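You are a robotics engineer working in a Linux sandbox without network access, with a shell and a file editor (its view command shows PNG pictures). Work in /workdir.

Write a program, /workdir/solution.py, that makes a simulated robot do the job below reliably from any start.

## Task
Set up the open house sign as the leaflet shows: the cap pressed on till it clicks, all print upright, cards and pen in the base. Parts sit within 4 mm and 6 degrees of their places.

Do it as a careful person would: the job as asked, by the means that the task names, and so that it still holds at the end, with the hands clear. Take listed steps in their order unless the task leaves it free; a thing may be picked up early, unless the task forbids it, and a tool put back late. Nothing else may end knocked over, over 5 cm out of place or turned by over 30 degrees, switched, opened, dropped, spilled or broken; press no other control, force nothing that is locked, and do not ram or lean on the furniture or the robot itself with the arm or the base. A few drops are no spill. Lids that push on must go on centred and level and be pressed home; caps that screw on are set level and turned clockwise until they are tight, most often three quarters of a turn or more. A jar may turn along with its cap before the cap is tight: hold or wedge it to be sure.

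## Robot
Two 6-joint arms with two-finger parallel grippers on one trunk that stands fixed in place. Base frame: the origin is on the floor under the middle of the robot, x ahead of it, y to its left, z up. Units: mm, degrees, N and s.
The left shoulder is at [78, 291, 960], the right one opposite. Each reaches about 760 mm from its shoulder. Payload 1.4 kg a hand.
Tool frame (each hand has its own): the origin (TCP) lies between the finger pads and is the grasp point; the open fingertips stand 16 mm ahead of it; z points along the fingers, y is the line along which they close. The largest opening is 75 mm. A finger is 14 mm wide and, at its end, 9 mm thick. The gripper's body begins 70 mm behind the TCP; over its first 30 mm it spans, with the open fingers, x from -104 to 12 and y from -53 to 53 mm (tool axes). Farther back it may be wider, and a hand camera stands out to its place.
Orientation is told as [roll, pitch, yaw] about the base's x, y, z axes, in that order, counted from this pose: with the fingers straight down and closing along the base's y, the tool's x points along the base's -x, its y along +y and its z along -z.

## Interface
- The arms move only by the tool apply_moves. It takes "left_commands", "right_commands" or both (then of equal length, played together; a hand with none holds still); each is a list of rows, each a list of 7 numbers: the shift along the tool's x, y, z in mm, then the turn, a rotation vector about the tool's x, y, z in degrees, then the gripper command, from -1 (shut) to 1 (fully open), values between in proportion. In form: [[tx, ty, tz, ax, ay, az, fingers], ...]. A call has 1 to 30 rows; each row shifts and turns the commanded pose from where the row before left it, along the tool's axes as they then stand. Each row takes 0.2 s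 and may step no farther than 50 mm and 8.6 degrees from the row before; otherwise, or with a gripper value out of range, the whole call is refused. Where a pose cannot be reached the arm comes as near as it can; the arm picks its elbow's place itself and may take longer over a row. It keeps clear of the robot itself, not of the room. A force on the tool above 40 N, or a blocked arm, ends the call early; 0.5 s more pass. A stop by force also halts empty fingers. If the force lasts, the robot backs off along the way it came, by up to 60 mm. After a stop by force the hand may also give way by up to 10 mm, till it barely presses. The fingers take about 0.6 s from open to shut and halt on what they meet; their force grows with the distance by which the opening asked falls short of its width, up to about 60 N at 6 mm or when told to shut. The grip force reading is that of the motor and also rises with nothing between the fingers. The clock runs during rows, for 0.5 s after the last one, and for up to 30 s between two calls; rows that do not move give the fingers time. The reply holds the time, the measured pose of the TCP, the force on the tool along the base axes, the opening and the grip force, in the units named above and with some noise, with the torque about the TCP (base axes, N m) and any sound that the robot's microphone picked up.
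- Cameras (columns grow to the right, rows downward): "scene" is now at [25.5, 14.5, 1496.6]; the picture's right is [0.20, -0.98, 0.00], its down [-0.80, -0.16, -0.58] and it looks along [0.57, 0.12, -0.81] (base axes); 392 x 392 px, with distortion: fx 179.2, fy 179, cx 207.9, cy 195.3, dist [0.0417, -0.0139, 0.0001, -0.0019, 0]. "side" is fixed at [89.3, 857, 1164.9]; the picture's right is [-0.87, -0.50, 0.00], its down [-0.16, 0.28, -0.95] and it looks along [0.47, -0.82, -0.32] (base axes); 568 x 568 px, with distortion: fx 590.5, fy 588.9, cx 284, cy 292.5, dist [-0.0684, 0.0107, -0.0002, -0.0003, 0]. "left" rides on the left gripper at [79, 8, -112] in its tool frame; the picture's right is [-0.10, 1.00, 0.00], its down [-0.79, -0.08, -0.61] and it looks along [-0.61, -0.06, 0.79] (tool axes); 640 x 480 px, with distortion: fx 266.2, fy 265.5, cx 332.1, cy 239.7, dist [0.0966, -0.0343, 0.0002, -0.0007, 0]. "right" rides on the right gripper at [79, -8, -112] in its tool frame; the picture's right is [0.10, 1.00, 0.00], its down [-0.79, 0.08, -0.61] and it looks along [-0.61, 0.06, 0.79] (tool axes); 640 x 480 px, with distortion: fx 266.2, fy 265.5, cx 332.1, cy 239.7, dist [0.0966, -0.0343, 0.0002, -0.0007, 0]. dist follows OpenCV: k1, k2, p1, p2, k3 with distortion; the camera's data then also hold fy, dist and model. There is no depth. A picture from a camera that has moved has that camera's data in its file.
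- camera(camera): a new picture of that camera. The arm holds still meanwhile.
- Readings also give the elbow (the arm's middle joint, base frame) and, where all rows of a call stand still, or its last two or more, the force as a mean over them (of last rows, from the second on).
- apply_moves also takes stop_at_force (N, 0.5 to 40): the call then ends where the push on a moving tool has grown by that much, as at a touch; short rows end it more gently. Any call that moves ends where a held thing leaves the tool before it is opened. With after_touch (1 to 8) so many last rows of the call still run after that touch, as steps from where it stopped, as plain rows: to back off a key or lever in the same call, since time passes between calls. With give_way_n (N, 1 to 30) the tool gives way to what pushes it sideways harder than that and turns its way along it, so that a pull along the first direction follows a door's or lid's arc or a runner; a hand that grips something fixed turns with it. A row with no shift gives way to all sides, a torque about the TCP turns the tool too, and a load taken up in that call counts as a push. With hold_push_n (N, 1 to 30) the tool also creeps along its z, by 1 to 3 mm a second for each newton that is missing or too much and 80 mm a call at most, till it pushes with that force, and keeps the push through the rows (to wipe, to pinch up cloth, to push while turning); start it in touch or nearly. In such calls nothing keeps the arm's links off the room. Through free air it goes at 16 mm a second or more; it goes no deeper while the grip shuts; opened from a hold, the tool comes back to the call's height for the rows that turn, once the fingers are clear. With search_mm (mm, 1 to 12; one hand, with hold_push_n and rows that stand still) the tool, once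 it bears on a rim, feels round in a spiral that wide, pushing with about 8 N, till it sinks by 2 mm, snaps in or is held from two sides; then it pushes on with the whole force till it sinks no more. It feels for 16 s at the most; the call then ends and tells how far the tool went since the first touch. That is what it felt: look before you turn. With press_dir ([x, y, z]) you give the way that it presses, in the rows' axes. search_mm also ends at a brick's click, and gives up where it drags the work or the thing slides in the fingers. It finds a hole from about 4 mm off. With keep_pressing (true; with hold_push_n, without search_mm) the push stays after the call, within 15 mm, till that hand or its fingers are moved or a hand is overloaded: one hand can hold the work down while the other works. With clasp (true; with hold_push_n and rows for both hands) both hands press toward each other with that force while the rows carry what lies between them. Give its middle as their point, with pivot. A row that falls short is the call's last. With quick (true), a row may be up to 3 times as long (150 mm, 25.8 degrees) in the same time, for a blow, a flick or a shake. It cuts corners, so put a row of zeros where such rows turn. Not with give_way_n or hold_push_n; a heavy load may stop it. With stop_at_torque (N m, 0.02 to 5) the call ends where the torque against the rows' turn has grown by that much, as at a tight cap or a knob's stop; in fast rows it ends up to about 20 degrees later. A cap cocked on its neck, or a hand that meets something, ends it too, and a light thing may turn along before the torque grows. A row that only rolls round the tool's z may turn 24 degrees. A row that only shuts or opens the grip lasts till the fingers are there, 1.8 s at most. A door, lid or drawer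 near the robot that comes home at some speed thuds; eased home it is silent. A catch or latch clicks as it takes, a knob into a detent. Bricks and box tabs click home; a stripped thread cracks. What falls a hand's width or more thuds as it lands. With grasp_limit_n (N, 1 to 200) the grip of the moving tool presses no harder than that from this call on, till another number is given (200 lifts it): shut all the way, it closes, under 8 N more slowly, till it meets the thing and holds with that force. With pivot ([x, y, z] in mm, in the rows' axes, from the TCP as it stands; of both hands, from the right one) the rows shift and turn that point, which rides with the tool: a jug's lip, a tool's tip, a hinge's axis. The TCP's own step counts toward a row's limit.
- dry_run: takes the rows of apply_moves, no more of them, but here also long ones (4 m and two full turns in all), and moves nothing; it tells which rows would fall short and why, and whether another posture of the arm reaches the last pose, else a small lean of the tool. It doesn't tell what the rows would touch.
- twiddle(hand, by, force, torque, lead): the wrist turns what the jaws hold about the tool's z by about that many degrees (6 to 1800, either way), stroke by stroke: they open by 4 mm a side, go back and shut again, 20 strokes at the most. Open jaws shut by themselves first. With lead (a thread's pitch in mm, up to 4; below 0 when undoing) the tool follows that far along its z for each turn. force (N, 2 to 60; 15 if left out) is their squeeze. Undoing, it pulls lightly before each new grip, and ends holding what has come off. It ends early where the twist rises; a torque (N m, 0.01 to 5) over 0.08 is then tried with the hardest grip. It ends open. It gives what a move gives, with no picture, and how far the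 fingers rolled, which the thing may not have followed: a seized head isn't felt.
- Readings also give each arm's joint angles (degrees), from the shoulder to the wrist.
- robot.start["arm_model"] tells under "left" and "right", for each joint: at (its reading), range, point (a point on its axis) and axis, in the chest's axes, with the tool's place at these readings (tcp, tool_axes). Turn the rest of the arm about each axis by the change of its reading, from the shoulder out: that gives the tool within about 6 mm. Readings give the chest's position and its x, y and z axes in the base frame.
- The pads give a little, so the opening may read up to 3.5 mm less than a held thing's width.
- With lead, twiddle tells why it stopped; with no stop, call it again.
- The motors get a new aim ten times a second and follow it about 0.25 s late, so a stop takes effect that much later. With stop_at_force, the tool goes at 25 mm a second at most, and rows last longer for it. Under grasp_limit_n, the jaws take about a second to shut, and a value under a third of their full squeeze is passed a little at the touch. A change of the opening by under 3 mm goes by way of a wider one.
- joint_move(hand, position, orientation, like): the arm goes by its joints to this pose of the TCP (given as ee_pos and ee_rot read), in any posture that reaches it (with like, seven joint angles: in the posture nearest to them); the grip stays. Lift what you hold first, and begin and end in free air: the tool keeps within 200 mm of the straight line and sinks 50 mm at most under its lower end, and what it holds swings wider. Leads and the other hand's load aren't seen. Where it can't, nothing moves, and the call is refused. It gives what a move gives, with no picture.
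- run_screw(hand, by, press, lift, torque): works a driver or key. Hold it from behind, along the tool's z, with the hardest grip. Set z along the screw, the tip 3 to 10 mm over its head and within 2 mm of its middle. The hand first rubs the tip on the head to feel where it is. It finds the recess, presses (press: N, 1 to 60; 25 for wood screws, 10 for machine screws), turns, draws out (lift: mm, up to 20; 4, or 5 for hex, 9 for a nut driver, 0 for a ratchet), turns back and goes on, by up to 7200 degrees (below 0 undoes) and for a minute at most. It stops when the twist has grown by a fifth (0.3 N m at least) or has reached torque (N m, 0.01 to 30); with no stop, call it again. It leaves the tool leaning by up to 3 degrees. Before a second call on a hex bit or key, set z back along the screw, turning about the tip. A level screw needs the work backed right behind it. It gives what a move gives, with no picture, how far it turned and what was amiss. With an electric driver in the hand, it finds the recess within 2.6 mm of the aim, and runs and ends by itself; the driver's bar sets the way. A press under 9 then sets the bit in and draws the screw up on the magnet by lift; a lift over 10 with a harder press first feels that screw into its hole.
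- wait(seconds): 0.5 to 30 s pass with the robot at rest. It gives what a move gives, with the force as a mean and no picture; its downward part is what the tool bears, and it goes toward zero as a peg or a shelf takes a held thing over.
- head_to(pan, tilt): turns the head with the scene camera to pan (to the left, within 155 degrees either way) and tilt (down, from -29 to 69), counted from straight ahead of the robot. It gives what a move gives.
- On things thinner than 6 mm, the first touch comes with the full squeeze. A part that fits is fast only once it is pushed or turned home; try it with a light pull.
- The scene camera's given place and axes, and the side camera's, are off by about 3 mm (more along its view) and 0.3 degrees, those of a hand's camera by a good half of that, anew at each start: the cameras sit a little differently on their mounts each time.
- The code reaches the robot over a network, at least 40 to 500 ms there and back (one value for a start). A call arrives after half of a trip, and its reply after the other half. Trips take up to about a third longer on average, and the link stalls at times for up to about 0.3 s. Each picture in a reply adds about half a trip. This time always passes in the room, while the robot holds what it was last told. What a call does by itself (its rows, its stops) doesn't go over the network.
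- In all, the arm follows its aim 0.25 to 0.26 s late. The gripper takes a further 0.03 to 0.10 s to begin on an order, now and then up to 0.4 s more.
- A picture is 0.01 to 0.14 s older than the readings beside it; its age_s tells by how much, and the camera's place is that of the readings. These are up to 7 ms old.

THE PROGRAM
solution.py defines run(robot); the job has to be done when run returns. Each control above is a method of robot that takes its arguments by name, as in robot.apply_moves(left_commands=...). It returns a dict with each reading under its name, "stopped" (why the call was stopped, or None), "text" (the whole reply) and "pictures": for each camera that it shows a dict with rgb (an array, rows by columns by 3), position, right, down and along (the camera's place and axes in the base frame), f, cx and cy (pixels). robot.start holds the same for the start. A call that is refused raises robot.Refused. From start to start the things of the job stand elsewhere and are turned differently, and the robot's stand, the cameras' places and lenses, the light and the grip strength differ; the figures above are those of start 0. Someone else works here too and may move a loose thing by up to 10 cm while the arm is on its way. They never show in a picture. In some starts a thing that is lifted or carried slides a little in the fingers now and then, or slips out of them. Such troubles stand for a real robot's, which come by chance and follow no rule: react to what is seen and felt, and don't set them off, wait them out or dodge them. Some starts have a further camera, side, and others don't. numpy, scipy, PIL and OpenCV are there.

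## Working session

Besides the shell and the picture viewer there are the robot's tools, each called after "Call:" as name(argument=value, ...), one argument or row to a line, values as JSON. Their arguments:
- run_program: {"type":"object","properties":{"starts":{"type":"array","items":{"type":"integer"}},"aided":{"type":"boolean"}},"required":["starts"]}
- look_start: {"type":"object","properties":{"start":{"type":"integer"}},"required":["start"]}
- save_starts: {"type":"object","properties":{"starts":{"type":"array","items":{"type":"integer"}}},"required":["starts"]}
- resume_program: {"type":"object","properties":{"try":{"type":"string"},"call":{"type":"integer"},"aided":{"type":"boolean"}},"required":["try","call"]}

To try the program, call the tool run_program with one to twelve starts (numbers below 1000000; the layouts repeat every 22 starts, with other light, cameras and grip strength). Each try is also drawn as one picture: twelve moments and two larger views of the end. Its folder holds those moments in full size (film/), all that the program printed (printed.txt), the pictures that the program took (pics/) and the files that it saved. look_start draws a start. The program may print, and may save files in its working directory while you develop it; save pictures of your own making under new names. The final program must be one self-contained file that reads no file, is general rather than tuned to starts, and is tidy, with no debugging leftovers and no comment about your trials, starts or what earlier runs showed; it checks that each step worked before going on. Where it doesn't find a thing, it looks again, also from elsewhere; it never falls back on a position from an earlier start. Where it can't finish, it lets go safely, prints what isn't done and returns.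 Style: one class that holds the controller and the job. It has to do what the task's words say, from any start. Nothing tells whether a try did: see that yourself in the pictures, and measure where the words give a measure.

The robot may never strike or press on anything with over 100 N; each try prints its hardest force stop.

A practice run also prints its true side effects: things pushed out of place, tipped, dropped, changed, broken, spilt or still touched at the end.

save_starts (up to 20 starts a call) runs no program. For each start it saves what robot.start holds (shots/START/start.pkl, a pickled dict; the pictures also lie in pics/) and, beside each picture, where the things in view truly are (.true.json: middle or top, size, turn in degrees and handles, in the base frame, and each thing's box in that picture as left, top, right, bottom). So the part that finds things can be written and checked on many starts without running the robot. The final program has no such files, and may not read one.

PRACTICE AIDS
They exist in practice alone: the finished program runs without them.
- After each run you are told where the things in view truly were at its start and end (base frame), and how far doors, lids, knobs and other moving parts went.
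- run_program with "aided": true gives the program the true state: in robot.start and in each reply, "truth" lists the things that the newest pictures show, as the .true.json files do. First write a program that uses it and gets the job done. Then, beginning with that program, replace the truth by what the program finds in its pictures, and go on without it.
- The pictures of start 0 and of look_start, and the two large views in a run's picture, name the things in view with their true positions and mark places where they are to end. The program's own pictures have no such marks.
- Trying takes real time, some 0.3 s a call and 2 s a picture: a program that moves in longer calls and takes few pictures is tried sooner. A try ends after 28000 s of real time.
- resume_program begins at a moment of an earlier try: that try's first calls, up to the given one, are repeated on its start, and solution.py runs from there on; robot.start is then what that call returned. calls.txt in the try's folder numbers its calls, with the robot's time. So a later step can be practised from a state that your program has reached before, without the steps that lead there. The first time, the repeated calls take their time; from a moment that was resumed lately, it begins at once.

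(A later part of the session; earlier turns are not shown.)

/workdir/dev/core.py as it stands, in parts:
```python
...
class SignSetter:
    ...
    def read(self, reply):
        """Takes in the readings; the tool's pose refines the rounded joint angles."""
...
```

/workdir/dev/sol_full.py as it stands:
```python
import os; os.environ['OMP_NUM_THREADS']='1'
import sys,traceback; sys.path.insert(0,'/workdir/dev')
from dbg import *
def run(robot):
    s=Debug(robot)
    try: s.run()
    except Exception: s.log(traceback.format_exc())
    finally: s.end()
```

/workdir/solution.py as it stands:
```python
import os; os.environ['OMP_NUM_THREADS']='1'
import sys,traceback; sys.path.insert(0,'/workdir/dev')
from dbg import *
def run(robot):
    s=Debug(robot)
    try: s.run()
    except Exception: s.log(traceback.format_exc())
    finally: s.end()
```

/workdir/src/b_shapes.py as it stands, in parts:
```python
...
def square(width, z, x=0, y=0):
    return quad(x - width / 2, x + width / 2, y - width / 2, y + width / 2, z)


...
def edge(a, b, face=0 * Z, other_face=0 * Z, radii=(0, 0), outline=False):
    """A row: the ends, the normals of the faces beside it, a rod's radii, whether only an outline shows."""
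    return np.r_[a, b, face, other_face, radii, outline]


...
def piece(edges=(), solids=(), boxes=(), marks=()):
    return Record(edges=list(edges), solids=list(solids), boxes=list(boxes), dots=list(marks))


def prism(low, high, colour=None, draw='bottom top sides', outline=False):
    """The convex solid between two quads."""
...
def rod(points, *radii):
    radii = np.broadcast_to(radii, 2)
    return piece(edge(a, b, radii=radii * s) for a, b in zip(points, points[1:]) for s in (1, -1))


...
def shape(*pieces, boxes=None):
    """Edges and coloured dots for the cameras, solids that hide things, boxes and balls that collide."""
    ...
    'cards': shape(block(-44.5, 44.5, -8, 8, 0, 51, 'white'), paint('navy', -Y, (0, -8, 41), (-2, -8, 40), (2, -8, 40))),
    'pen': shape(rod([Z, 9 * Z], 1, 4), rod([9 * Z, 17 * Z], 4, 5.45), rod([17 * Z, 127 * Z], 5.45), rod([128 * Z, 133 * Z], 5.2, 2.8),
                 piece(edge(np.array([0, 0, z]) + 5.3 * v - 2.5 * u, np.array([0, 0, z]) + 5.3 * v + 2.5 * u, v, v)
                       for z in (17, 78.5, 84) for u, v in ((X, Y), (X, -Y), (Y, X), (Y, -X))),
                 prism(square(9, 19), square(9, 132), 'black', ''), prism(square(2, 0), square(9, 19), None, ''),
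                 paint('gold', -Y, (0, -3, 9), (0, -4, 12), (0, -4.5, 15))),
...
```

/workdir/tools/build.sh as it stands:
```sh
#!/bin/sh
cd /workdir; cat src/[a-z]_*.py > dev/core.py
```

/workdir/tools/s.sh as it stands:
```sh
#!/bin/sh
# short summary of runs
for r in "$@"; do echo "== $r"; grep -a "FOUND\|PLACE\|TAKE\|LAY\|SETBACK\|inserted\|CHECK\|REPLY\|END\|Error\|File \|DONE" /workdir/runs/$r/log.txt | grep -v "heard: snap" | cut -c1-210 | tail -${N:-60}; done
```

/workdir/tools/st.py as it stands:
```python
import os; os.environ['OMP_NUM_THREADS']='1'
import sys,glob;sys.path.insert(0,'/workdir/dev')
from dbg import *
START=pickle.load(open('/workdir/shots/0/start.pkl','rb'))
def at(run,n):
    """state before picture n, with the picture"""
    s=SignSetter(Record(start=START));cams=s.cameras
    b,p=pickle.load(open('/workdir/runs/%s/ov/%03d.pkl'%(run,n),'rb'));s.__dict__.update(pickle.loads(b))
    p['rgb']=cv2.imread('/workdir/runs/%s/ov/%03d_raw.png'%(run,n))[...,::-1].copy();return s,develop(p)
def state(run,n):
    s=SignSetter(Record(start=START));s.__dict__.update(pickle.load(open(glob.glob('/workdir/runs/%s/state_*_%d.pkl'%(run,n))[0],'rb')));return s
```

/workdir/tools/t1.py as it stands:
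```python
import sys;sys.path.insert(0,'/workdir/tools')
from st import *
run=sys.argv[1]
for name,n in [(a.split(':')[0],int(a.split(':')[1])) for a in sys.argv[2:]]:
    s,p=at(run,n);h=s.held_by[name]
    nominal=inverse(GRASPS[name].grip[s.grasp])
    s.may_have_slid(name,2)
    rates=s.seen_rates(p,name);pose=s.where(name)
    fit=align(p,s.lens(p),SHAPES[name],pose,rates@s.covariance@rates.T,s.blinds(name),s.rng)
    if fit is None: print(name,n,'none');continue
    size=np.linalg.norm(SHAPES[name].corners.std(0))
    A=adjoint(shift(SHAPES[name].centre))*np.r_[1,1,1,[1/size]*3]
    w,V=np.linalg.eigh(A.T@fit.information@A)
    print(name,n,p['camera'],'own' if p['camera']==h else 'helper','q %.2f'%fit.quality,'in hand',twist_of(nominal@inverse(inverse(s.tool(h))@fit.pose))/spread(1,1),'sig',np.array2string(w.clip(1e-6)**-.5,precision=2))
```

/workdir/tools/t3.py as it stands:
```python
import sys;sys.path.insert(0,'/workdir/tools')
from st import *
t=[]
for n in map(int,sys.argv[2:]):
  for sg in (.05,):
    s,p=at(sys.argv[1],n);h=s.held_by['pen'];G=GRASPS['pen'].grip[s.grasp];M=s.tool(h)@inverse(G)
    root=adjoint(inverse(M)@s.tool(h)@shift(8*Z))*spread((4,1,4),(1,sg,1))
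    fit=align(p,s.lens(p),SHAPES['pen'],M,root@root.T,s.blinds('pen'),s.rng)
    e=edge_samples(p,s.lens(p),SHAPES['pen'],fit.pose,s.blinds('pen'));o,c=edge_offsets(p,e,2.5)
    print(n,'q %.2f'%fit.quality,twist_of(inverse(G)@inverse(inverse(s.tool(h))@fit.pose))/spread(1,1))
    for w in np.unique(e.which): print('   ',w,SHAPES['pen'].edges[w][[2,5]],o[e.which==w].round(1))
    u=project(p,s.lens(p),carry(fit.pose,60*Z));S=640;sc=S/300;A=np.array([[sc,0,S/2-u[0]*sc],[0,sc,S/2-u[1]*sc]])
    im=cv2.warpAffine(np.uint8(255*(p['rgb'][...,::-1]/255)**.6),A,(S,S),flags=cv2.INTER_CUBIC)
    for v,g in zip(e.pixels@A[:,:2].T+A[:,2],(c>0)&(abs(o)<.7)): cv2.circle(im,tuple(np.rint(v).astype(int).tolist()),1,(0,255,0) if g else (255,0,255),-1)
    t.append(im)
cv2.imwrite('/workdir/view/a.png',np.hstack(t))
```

View /workdir/view/a.png

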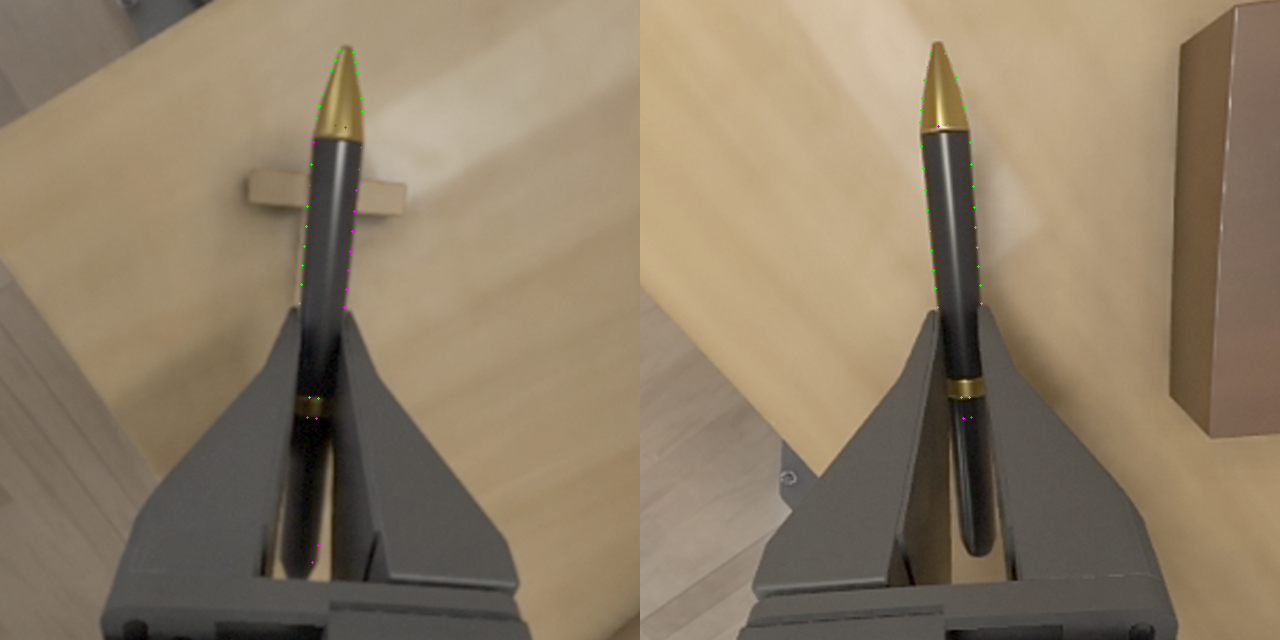

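```bash
cd /workdir; for r in 5.3 5.45; do python3 - <<E
import re
s=open('src/b_shapes.py').read()
i=s.index("    'pen': shape(");j=s.index("                 prism(square(9, 19)")
s=s[:i]+"""    'pen': shape(rod([Z, 9 * Z], 1.2, 4), rod([9 * Z, 18 * Z], 4, $r), rod([18 * Z, 127 * Z], $r), rod([128 * Z, 133 * Z], 5.2, 2.8),
                 piece(edge(18 * Z + 5.2 * v - 2.5 * u, 18 * Z + 5.2 * v + 2.5 * u, v, v)
                       for u, v in ((X, Y), (X, -Y), (Y, X), (Y, -X))),
"""+s[j:]
open('src/b_shapes.py','w').write(s)
E
sh tools/build.sh; echo r=$r; python3 tools/t1.py 024_start8 pen:352 pen:354 pen:367 pen:370 pen:375 pen:385 pen:388 pen:398 pen:453 pen:456 pen:543 pen:557 pen:564 pen:571; done; python3 tools/t3.py 024_start8 352 543
```

```text
r=5.3
pen 352 right own q 0.91 in hand [-3.   0.1 11.8 -0.  -0.4  0.1] sig [78.54  3.4   0.75  0.24  0.13  0.04]
pen 354 right own q 0.92 in hand [-2.5  1.1  6.2 37.7 -0.9 13.9] sig [79.35 11.22  0.89  0.29  0.11  0.04]
pen 367 right own q 0.67 in hand [-2.6  4.   2.5 37.6  2.4 14.1] sig [77.89 19.56  1.53  0.36  0.14  0.07]
pen 370 left helper q 0.96 in hand [-6.3  4.6  1.2 38.1 -2.5 12. ] sig [91.64 37.94 12.14  0.66  0.36  0.15]
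pen 375 right own q 0.97 in hand [-3.3 -2.5 10.1 37.4  2.  14.3] sig [33.39  7.77  0.78  0.31  0.09  0.04]
pen 385 right own q 0.97 in hand [-3.3 -0.2  7.2 37.5 -0.5 13.7] sig [46.64  8.21  0.81  0.33  0.09  0.04]
pen 388 right own q 0.89 in hand [-2.   1.3  5.4 37.5 -2.  13.4] sig [62.67  8.65  0.82  0.31  0.09  0.04]
pen 398 right own q 0.97 in hand [-3.1 -0.6  7.4 37.1 -0.4 13.7] sig [46.73  8.01  0.81  0.31  0.09  0.04]
pen 453 right own q 0.67 in hand [-4.7  5.2 -0.2 36.7 -0.5 13.2] sig [65.06 20.07  1.45  0.3   0.14  0.06]
pen 456 left helper q 0.86 in hand [-6.4  5.7 -1.6 36.7 -0.9 13.5] sig [111.42  38.41  11.6    0.42   0.36   0.17]
pen 543 left own q 0.96 in hand [-3.3 -0.5  8.9  0.2  5.6 -0.4] sig [24.75  3.29  0.72  0.24  0.1   0.04]
pen 557 right helper q 0.75 in hand [-2.  13.6  0.  56.8 -0.3 19.6] sig [181.05  26.93   2.57   0.25   0.18   0.09]
pen 564 right helper q 0.79 in hand [-0.9 13.9  0.4 57.3 -0.4 18.1] sig [167.96  23.04   4.94   0.24   0.19   0.09]
pen 571 right helper q 0.76 in hand [-1.3 14.6 -0.2 57.3  1.  18.3] sig [203.4   23.41   3.85   0.25   0.16   0.11]
r=5.45
pen 352 right own q 0.98 in hand [-3.3  0.   9.4  0.1  1.9 -0.1] sig [34.91  3.13  0.71  0.22  0.1   0.04]
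pen 354 right own q 0.95 in hand [-2.3  1.7  5.6 37.8 -1.3 13.6] sig [79.45  9.66  0.86  0.29  0.1   0.04]
pen 367 right own q 0.66 in hand [-2.4  4.9  1.6 37.7  2.1 13.9] sig [79.91 19.71  1.6   0.35  0.14  0.07]
pen 370 left helper q 0.96 in hand [-6.2  4.6  1.3 38.1 -2.4 12.1] sig [84.83 35.34 11.25  0.67  0.36  0.14]
pen 375 right own q 0.98 in hand [-3.1 -1.7  9.4 37.5  1.5 14.1] sig [32.88  6.94  0.75  0.3   0.09  0.04]
pen 385 right own q 0.98 in hand [-3.2  0.4  6.6 37.6 -0.9 13.5] sig [46.22  7.58  0.79  0.32  0.09  0.04]
pen 388 right own q 0.94 in hand [-1.8  2.1  4.6 37.6 -2.4 13.2] sig [62.98  8.16  0.8   0.3   0.09  0.04]
pen 398 right own q 0.98 in hand [-2.9  0.1  6.8 37.2 -0.9 13.4] sig [46.49  7.39  0.78  0.3   0.09  0.04]
pen 453 right own q 0.73 in hand [-3.5  5.4  0.2 37.5 -9.  11.3] sig [174.63  17.64   1.32   0.3    0.13   0.05]
pen 456 left helper q 0.86 in hand [-6.4  5.7 -1.5 36.7 -0.8 13.5] sig [94.25 33.3  10.93  0.41  0.36  0.16]
pen 543 left own q 1.00 in hand [-2.6 -0.3  5.5  0.2  4.1 -0.5] sig [27.59  3.11  0.72  0.22  0.11  0.04]
pen 557 right helper q 0.73 in hand [-1.9 13.7 -0.  56.9 -0.5 19.4] sig [155.39  19.62   2.79   0.25   0.18   0.09]
pen 564 right helper q 0.74 in hand [-1.  14.   0.3 57.3 -0.4 18.3] sig [157.31  23.74   5.59   0.25   0.18   0.09]
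pen 571 right helper q 0.61 in hand [-1.4 14.8 -0.4 57.1  1.  18.9] sig [189.75  31.8    8.26   0.25   0.16   0.1 ]
352 q 0.91 [-2.6  0.   9.8 -0.  -0.   0. ]
    0 [1. 9.] [-0.2 -0.   0.2  0.1]
    1 [1. 9.] [ 0.5  0.2 -0.  -0.2]
    2 [ 9. 18.] [-0.2 -0.3 -0.4 -0.4]
    3 [ 9. 18.] [0.1 0.2 0.1 0.4]
    4 [ 18. 127.] [-0.3 -0.1 -0.  -0.1  0.  -0.1 -0.   0.2  1.2]
    5 [ 18. 127.] [ 0.1  0.6  0.1 -0.  -0.   0.1  0.1 -0.1 -1. ]
    9 [18. 18.] [-0.2  2.3]
543 q 0.98 [-1.  -0.3  4.   0.2 -0.  -0.6]
    0 [1. 9.] [-0.1 -0.1  0.1  0.2]
    1 [1. 9.] [-0.  -0.1 -0.  -0.1]
    2 [ 9. 18.] [ 0.   0.  -0.3 -0.5]
    3 [ 9. 18.] [0.1 0.  0.3 0.5]
    4 [ 18. 127.] [-0.1 -0.1 -0.   0.  -0.2 -0.3 -0.   0.1  1.7]
    5 [ 18. 127.] [ 0.1  0.1  0.1  0.2  0.2  0.1 -0.   0.1 -0.4]
    9 [18. 18.] [-0.  0.]
```

```bash
cd /workdir; for r in 5.75; do python3 - <<E
import re
s=open('src/b_shapes.py').read()
i=s.index("    'pen': shape(");j=s.index("                 prism(square(9, 19)")
s=s[:i]+"""    'pen': shape(rod([Z, 9 * Z], 1.2, 4), rod([9 * Z, 18 * Z], 4, $r), rod([18 * Z, 127 * Z], $r), rod([128 * Z, 133 * Z], 5.3, 2.8),
                 piece(edge(18 * Z + 5.4 * v - 2.5 * u, 18 * Z + 5.4 * v + 2.5 * u, v, v)
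                       for u, v in ((X, Y), (X, -Y), (Y, X), (Y, -X))),
"""+s[j:]
open('src/b_shapes.py','w').write(s)
E
sh tools/build.sh; echo r=$r; python3 tools/t1.py 024_start8 pen:352 pen:354 pen:367 pen:370 pen:375 pen:385 pen:388 pen:398 pen:453 pen:456 pen:543 pen:557 pen:564 pen:571; done; sed -n '/^def sub/,$p' tools/ed.py
```

```text
r=5.75
pen 352 right own q 0.86 in hand [ 0.4 -0.4  0.9 -0.  -6.   0.3] sig [85.14  3.42  0.74  0.23  0.13  0.04]
pen 354 right own q 0.92 in hand [-1.4  4.3  2.8 38.  -3.  12.9] sig [81.4   9.18  0.8   0.31  0.1   0.04]
pen 367 right own q 0.72 in hand [-1.1  5.8  1.2 38.2 -5.8 11.9] sig [100.38  11.7    1.11   0.31   0.11   0.05]
pen 370 left helper q 1.00 in hand [-6.3  4.6  1.4 38.1 -2.2 12.2] sig [74.12 29.71  9.88  0.71  0.35  0.14]
pen 375 right own q 1.00 in hand [-2.3  1.4  5.9 37.8 -0.7 13.2] sig [38.11  6.34  0.7   0.31  0.08  0.04]
pen 385 right own q 0.98 in hand [-2.5  2.6  4.3 37.8 -2.2 12.9] sig [49.37  6.57  0.71  0.3   0.08  0.04]
pen 388 right own q 1.00 in hand [-1.1  4.1  2.5 37.7 -3.7 12.6] sig [63.73  6.92  0.73  0.27  0.08  0.04]
pen 398 right own q 1.00 in hand [-2.2  2.2  4.4 37.4 -2.2 12.8] sig [50.37  6.49  0.71  0.27  0.08  0.04]
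pen 453 right own q 0.72 in hand [-2.5  7.8 -2.5 37.5 -8.6 11.1] sig [164.61  15.78   1.31   0.32   0.12   0.05]
pen 456 left helper q 0.90 in hand [-6.5  5.6 -1.4 36.7 -0.6 13.7] sig [72.95 26.63  9.78  0.4   0.35  0.15]
pen 543 left own q 1.00 in hand [-0.1  0.1 -3.2  0.2 -0.3 -0.6] sig [34.74  0.82  0.67  0.14  0.1   0.04]
pen 557 right helper q 0.66 in hand [-1.3 14.8 -0.4 57.1 -1.5 18.9] sig [130.9   19.11   2.87   0.26   0.16   0.09]
pen 564 right helper q 0.69 in hand [-1.  14.3  0.1 57.2 -0.6 18.8] sig [154.67  22.35   4.59   0.26   0.17   0.09]
pen 571 right helper q 0.65 in hand [-1.2 15.  -0.4 57.2  0.8 18.8] sig [145.1   23.86   6.16   0.24   0.16   0.09]
def sub(f,a,b,n=1):
    f=f if '/' in f else [x for x in __import__('glob').glob('src/%s_*.py'%f)][0]
    s=open(f).read(); assert s.count(a)>=1,(f,a); open(f,'w').write(s.replace(a,b,n))
```

```bash
cd /workdir; sh tools/build.sh; cp dev/sol_full.py solution.py
```

```text
(no output)
```

Call:
run_program(
  starts=[6,0],
  aided=true,
)

```text
start 6: the program ran to its end; ended at 1204 s after 460 calls; force stops 0; side effects: none; picture: runs/025_start6/film.png
truly, at the start (base frame, mm): sign base middle [555.0, 35.0, 759.0], turned 57.0 degrees; sign post middle [527.0, 226.0, 753.0], turned -96.0 degrees; sign arm middle [559.0, 299.0, 763.0], turned 3.0 degrees; sign panel middle [624.0, -213.0, 815.0], turned -96.0 degrees; open house strip middle [569.0, -207.0, 767.0], turned -96.0 degrees; business card pack middle [375.0, -55.0, 748.0], turned -96.0 degrees; pen middle [457.0, -296.0, 756.0], turned -109.0 degrees; post cap middle [373.0, 320.0, 758.0], turned 16.0 degrees; pen rest middle [457.0, -296.0, 747.0], turned -109.0 degrees; slotted holder middle [597.0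, -210.0, 749.0], turned -96.0 degrees
truly, at the end (base frame, mm): sign base middle [560.0, 48.0, 759.0], turned -13.0 degrees; sign post middle [478.0, 88.0, 873.0], turned -103.0 degrees; sign arm middle [559.0, 64.0, 966.0], turned -13.0 degrees; sign panel middle [589.0, 54.0, 893.0], turned -13.0 degrees; open house strip middle [592.0, 62.0, 987.0], turned -13.0 degrees; business card pack middle [548.0, 20.0, 789.0], turned -13.0 degrees; pen middle [651.0, -4.0, 812.0], turned -44.0 degrees; post cap middle [480.0, 88.0, 1002.0], turned -12.0 degrees; silk gladiolus middle [474.0, 525.0, 776.0], turned -90.0 degrees; silk gladiolus middle [474.0, 600.0, 776.0], turned -90.0 degrees; stem rest middle [466.0, 600.0, 759.0], turned -90.0 degrees; silk gladiolus middle [474.0, 675.0, 776.0], turned -90.0 degrees; pen rest middle [457.0, -297.0, 747.0], turned -110.0 degrees
truly, parts that move: chandelier switch turns from -24 (shut) to 24 (open) degrees: 24 at the start, 24 to 24 on the way, 24 at the end
Setback with the base: it is not where it was.
The sign is set up.

start 0: the program ran to its end; ended at 3363 s after 1383 calls; force stops 0; side effects: none; picture: runs/025_start0/film.png
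truly, at the start (base frame, mm): sign base middle [569.0, 104.0, 759.0], turned -88.0 degrees; sign post middle [543.0, 281.0, 753.0], turned -87.0 degrees; sign arm middle [535.0, 366.0, 763.0], turned 10.0 degrees; sign panel middle [583.0, -196.0, 815.0], turned -70.0 degrees; open house strip middle [531.0, -216.0, 767.0], turned -70.0 degrees; business card pack middle [340.0, -43.0, 748.0], turned -75.0 degrees; pen middle [382.0, -146.0, 756.0], turned -81.0 degrees; post cap middle [438.0, 131.0, 758.0], turned 102.0 degrees; pen rest middle [382.0, -146.0, 747.0], turned -81.0 degrees; slotted holder middle [557.0, -206.0, 749.0], turned -70.0 degrees
truly, at the end (base frame, mm): sign base middle [563.0, 105.0, 759.0], turned -63.0 degrees; sign post middle [542.0, 194.0, 873.0], turned -153.0 degrees; sign arm middle [575.0, 116.0, 966.0], turned -63.0 degrees; sign panel middle [587.0, 87.0, 893.0], turned -63.0 degrees; open house strip middle [595.0, 89.0, 987.0], turned -63.0 degrees; business card pack middle [534.0, 96.0, 789.0], turned -63.0 degrees; pen middle [582.0, 3.0, 812.0], turned -49.0 degrees; post cap middle [543.0, 192.0, 1002.0], turned 27.0 degrees; silk gladiolus middle [474.0, 575.0, 776.0], turned -90.0 degrees; silk gladiolus middle [474.0, 650.0, 776.0], turned -90.0 degrees; stem rest middle [466.0, 650.0, 759.0], turned -90.0 degrees; silk gladiolus middle [474.0, 725.0, 776.0], turned -90.0 degrees
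truly, parts that move: chandelier switch turns from -24 (shut) to 24 (open) degrees: 24 at the start, 24 to 24 on the way, 24 at the end
Setback with the base: stopped in row 24 (left hand): the arm was blocked; the commanded pose is now the measured one.
Setback with the post: it does not go in.
Setback with the post: it does not go in.
Setback with the post: stopped in row 30 (right hand): the arm was blocked; the commanded pose is now the measured one.
Setback with the strip: it does not go in.
The sign is set up.
```

```bash
cd /workdir; sh tools/s.sh 025_start6; N=90 sh tools/s.sh 025_start0
```

```text
== 025_start6
[26] FOUND bas[ 1. -1. -0.] pos[ 1.  0. -0.] arm[ 2.  0. -0.] cap[2. 1. 0.] pan[ 0. -1.  0.] str[ 0. -1. -1.] car[ 0. -0. -0.] pen[ 7. -3.  0.] [[[484.0, 508.0, 740.0], [564.0, 572.0, 820.0]], [[484.0, 588.0, 7
[26] PLACE [555.7  34.3] 57 inf [543.5  44.8] -62 43
[26] TAKE base right 0
[36] LAY base [501.4  56.6 740. ] -13
[44] TAKE base left 0
[48] SETBACK base it is not where it was ['work', 'bring', 'bring', 'take', 'take', 'confirm']
[84] PLACE [560.7  46.8] -13 46
[84] TAKE post left 61
[97] TAKE post right 158
[138] inserted post TRUE [-0.1 -0.7 -0.5] yaw -90 tilt 0 [ 0.4 -0.1  0.7  0.   0.2  0.3]
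[138] DONE post real 349 sim 410
[138] TAKE arm left 6
[184] inserted arm TRUE [ 2.9 -0.6 -2. ] yaw 0 tilt 2 [ 0.1 -0.1  0.1  0.2  0.4  0.1]
[184] DONE arm real 459 sim 529
[184] TAKE cap left 30
[234] inserted cap TRUE [ 3.1 -1.   0. ] yaw 1 tilt 1 [-0.2 -0.4  0.8  0.  -0.1  0.3]
[234] DONE cap real 583 sim 667
[234] TAKE panel right 7
[265] inserted panel TRUE [ 0.9 -0.2 -3.8] yaw 0 tilt 2 [ 0.3  0.1  0.6 -1.7  0.4 -0.1]
[265] DONE panel real 650 sim 735
[265] TAKE strip right 93
[281] TAKE strip left 6
[325] inserted strip TRUE [ 3.  -1.2 -3. ] yaw 0 tilt 2 [-0.   0.6 -0.7  0.9 -0.1 -0.1]
[325] DONE strip real 780 sim 874
[325] TAKE cards right 19
[339] TAKE cards left 24
[375] inserted cards TRUE [-0.4  0.   0. ] yaw 0 tilt 0 [-0.5  0.6  0.9  0.5  0.5  0.1]
[375] DONE cards real 883 sim 986
[375] TAKE pen right 25
[437] CHECK pen TRUE [ 0.4 -0.2  0. ] yaw -31 tilt 0 [-0.1 -0.2  1.4  0.8 -1.2 -0.1]
[437] inserted pen TRUE [ 0.4 -0.2  0. ] yaw -31 tilt 0 [-0.1 -0.2  1.4  0.8 -1.2 -0.1]
[437] DONE pen real 1010 sim 1136
[438] REPLY apply_moves None ["left hand out of reach, approached as far as the arm can: row 9 (row 9: the arm would meet the robot's body; short by 8.0 mm and 3.0 degrees)"] None
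[440] CHECK post TRUE [ 1.1 -1.5  0.5] yaw -90 tilt 1 [-0.4  0.   1.4 -0.1  1.  -0.2]
[443] CHECK arm TRUE [ 2.9 -0.6 -2. ] yaw 0 tilt 2 [-0.6 -0.7 -0.  -0.   0.7  0.2]
[445] CHECK cap TRUE [ 3.1 -1.   0. ] yaw 1 tilt 1 [ 0.2  0.5 -0.4  0.3 -0.1  0.9]
[447] CHECK panel TRUE [ 1.9  0.1 -3.8] yaw 0 tilt 2 [ 1.2 -1.9 -0.1 -1.4  0.2  0.1]
[449] CHECK strip TRUE [ 3.  -1.2 -3. ] yaw 0 tilt 2 [ 0.9  0.9 -1.1  1.   0.   0.2]
[451] CHECK cards TRUE [-0.4  0.   0. ] yaw 0 tilt 0 [-0.4  0.4  0.5 -0.2  0.   0.5]
[454] CHECK pen TRUE [ 0.4 -0.2  0. ] yaw -31 tilt 0 [-0.5 -0.5  4.   1.1 -0.  -0. ]
[460] END real 1055 cpu 267 sim 1204
== 025_start0
[1266] REPLY apply_moves None ['stops so far: 2'] None
[1267] REPLY apply_moves None ['stops so far: 2'] None
[1268] REPLY apply_moves None ['stops so far: 2'] None
[1269] REPLY apply_moves None ['stops so far: 2'] None
[1270] REPLY apply_moves None ['stops so far: 2'] None
[1271] REPLY apply_moves None ['stops so far: 2'] None
[1272] REPLY apply_moves None ['stops so far: 2'] None
[1273] REPLY apply_moves None ['stops so far: 2'] None
[1274] REPLY apply_moves None ['stops so far: 2'] None
[1275] REPLY apply_moves None ['stops so far: 2'] None
[1276] REPLY apply_moves None ['stops so far: 2'] None
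[1277] REPLY apply_moves None ['stops so far: 2'] None
[1279] REPLY apply_moves None ['stops so far: 2'] None
[1280] TAKE cards left 60
[1281] REPLY apply_moves None ['stops so far: 2'] None
[1282] REPLY apply_moves None ['stops so far: 2'] None
[1285] REPLY apply_moves None ['stops so far: 2'] None
[1288] REPLY apply_moves None ['stops so far: 2'] None
[1290] REPLY apply_moves None ['stops so far: 2'] None
[1291] REPLY apply_moves None ['stops so far: 2'] None
[1292] REPLY apply_moves None ['stops so far: 2'] None
[1294] REPLY apply_moves None ['stops so far: 2'] None
[1295] REPLY apply_moves None ['stops so far: 2'] None
[1296] REPLY apply_moves None ['stops so far: 2'] None
[1298] REPLY apply_moves None ['stops so far: 2'] None
[1300] REPLY apply_moves None ['stops so far: 2'] None
[1303] REPLY apply_moves None ['stops so far: 2'] None
[1306] REPLY apply_moves None ['stops so far: 2'] None
[1307] REPLY apply_moves None ['stops so far: 2'] None
[1308] REPLY apply_moves None ['stops so far: 2'] None
[1311] REPLY apply_moves None ['stops so far: 2'] None
[1312] REPLY apply_moves None ['stops so far: 2'] None
[1313] REPLY apply_moves None ['stops so far: 2'] None
[1314] REPLY apply_moves None ['stops so far: 2'] None
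[1315] REPLY apply_moves None ['stops so far: 2'] None
[1318] REPLY apply_moves None ['stops so far: 2'] None
[1319] REPLY apply_moves None ['stops so far: 2'] None
[1321] inserted cards TRUE [-0.1  0.1  0. ] yaw 0 tilt 0 [ 0.4  0.4  0.3  0.  -0.5  0.1]
[1321] DONE cards real 2426 sim 3193
[1321] TAKE pen right 5
[1322] REPLY apply_moves None ['stops so far: 2'] None
[1323] REPLY apply_moves None ['stops so far: 2'] None
[1324] REPLY apply_moves None ['stops so far: 2'] None
[1325] REPLY apply_moves None ['stops so far: 2'] None
[1327] REPLY apply_moves None ['stops so far: 2'] None
[1329] REPLY apply_moves None ['stops so far: 2'] None
[1331] REPLY apply_moves None ['stops so far: 2'] None
[1332] REPLY apply_moves None ['stops so far: 2'] None
[1333] REPLY apply_moves None ['stops so far: 2'] None
[1335] REPLY apply_moves None ['stops so far: 2'] None
[1336] REPLY apply_moves None ['stops so far: 2'] None
[1338] REPLY apply_moves None ['stops so far: 2'] None
[1340] REPLY apply_moves None ['stops so far: 2'] None
[1341] REPLY apply_moves None ['stops so far: 2'] None
[1343] REPLY apply_moves None ['stops so far: 2'] None
[1346] REPLY apply_moves None ['stops so far: 2'] None
[1349] REPLY apply_moves None ['stops so far: 2'] None
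[1350] REPLY apply_moves None ['stops so far: 2'] None
[1351] REPLY apply_moves None ['stops so far: 2'] None
[1352] REPLY apply_moves None ['stops so far: 2'] None
[1353] REPLY apply_moves None ['stops so far: 2'] None
[1356] REPLY apply_moves None ['stops so far: 2'] None
[1357] REPLY apply_moves None ['stops so far: 2'] None
[1359] inserted pen TRUE [-0.5  0.6  0. ] yaw 14 tilt 0 [-0.1 -0.8  1.6 -0.2 -0.  -0. ]
[1359] DONE pen real 2492 sim 3278
[1360] REPLY apply_moves None ['stops so far: 2'] None
[1361] REPLY apply_moves None ['stops so far: 2'] None
[1362] CHECK post TRUE [ 1.2 -0.3  0.5] yaw -90 tilt 1 [-0.2  0.7 -0.9 -0.1  1.   0.2]
[1363] REPLY apply_moves None ['stops so far: 2'] None
[1364] CHECK arm TRUE [ 3.1 -0.3 -2. ] yaw 0 tilt 2 [-2.1 -1.7  2.   0.8  0.  -0.1]
[1365] REPLY apply_moves None ['stops so far: 2'] None
[1366] REPLY apply_moves None ['stops so far: 2'] None
[1367] REPLY apply_moves None ['stops so far: 2'] None
[1368] CHECK cap TRUE [ 3.4 -0.3  0. ] yaw 90 tilt 1 [-0.5 -0.5  1.6  1.3 -1.1  0.1]
[1369] REPLY apply_moves None ['stops so far: 2'] None
[1370] CHECK panel TRUE [ 1.9  0.9 -3.8] yaw 0 tilt 2 [ 1.4 -1.8 -0.7 -1.  -0.1 -0.6]
[1371] REPLY apply_moves None ['stops so far: 2'] None
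[1372] CHECK strip TRUE [ 3.8 -0.8 -3. ] yaw 0 tilt 2 [ 0.9  0.  -0.3  0.4  0.2  0.3]
[1373] REPLY apply_moves None ['stops so far: 2'] None
[1374] REPLY apply_moves None ['stops so far: 2'] None
[1375] CHECK cards TRUE [-0.1  0.1  0. ] yaw 0 tilt 0 [ 0.4  0.7  0.1 -0.2  0.5  0.2]
[1376] REPLY apply_moves None ['stops so far: 2'] None
[1377] CHECK pen TRUE [-0.5  0.6  0. ] yaw 14 tilt 0 [-0.1 -0.9  2.2 -1.5 -0.5  0.3]
[1378] REPLY apply_moves None ['stops so far: 2'] None
[1379] REPLY apply_moves None ['stops so far: 2'] None
[1380] REPLY apply_moves None ['stops so far: 2'] None
[1381] REPLY apply_moves None ['stops so far: 2'] None
[1382] REPLY apply_moves None ['stops so far: 2'] None
[1383] REPLY apply_moves None ['stops so far: 2'] None
[1383] END real 2543 cpu 374 sim 3363
```

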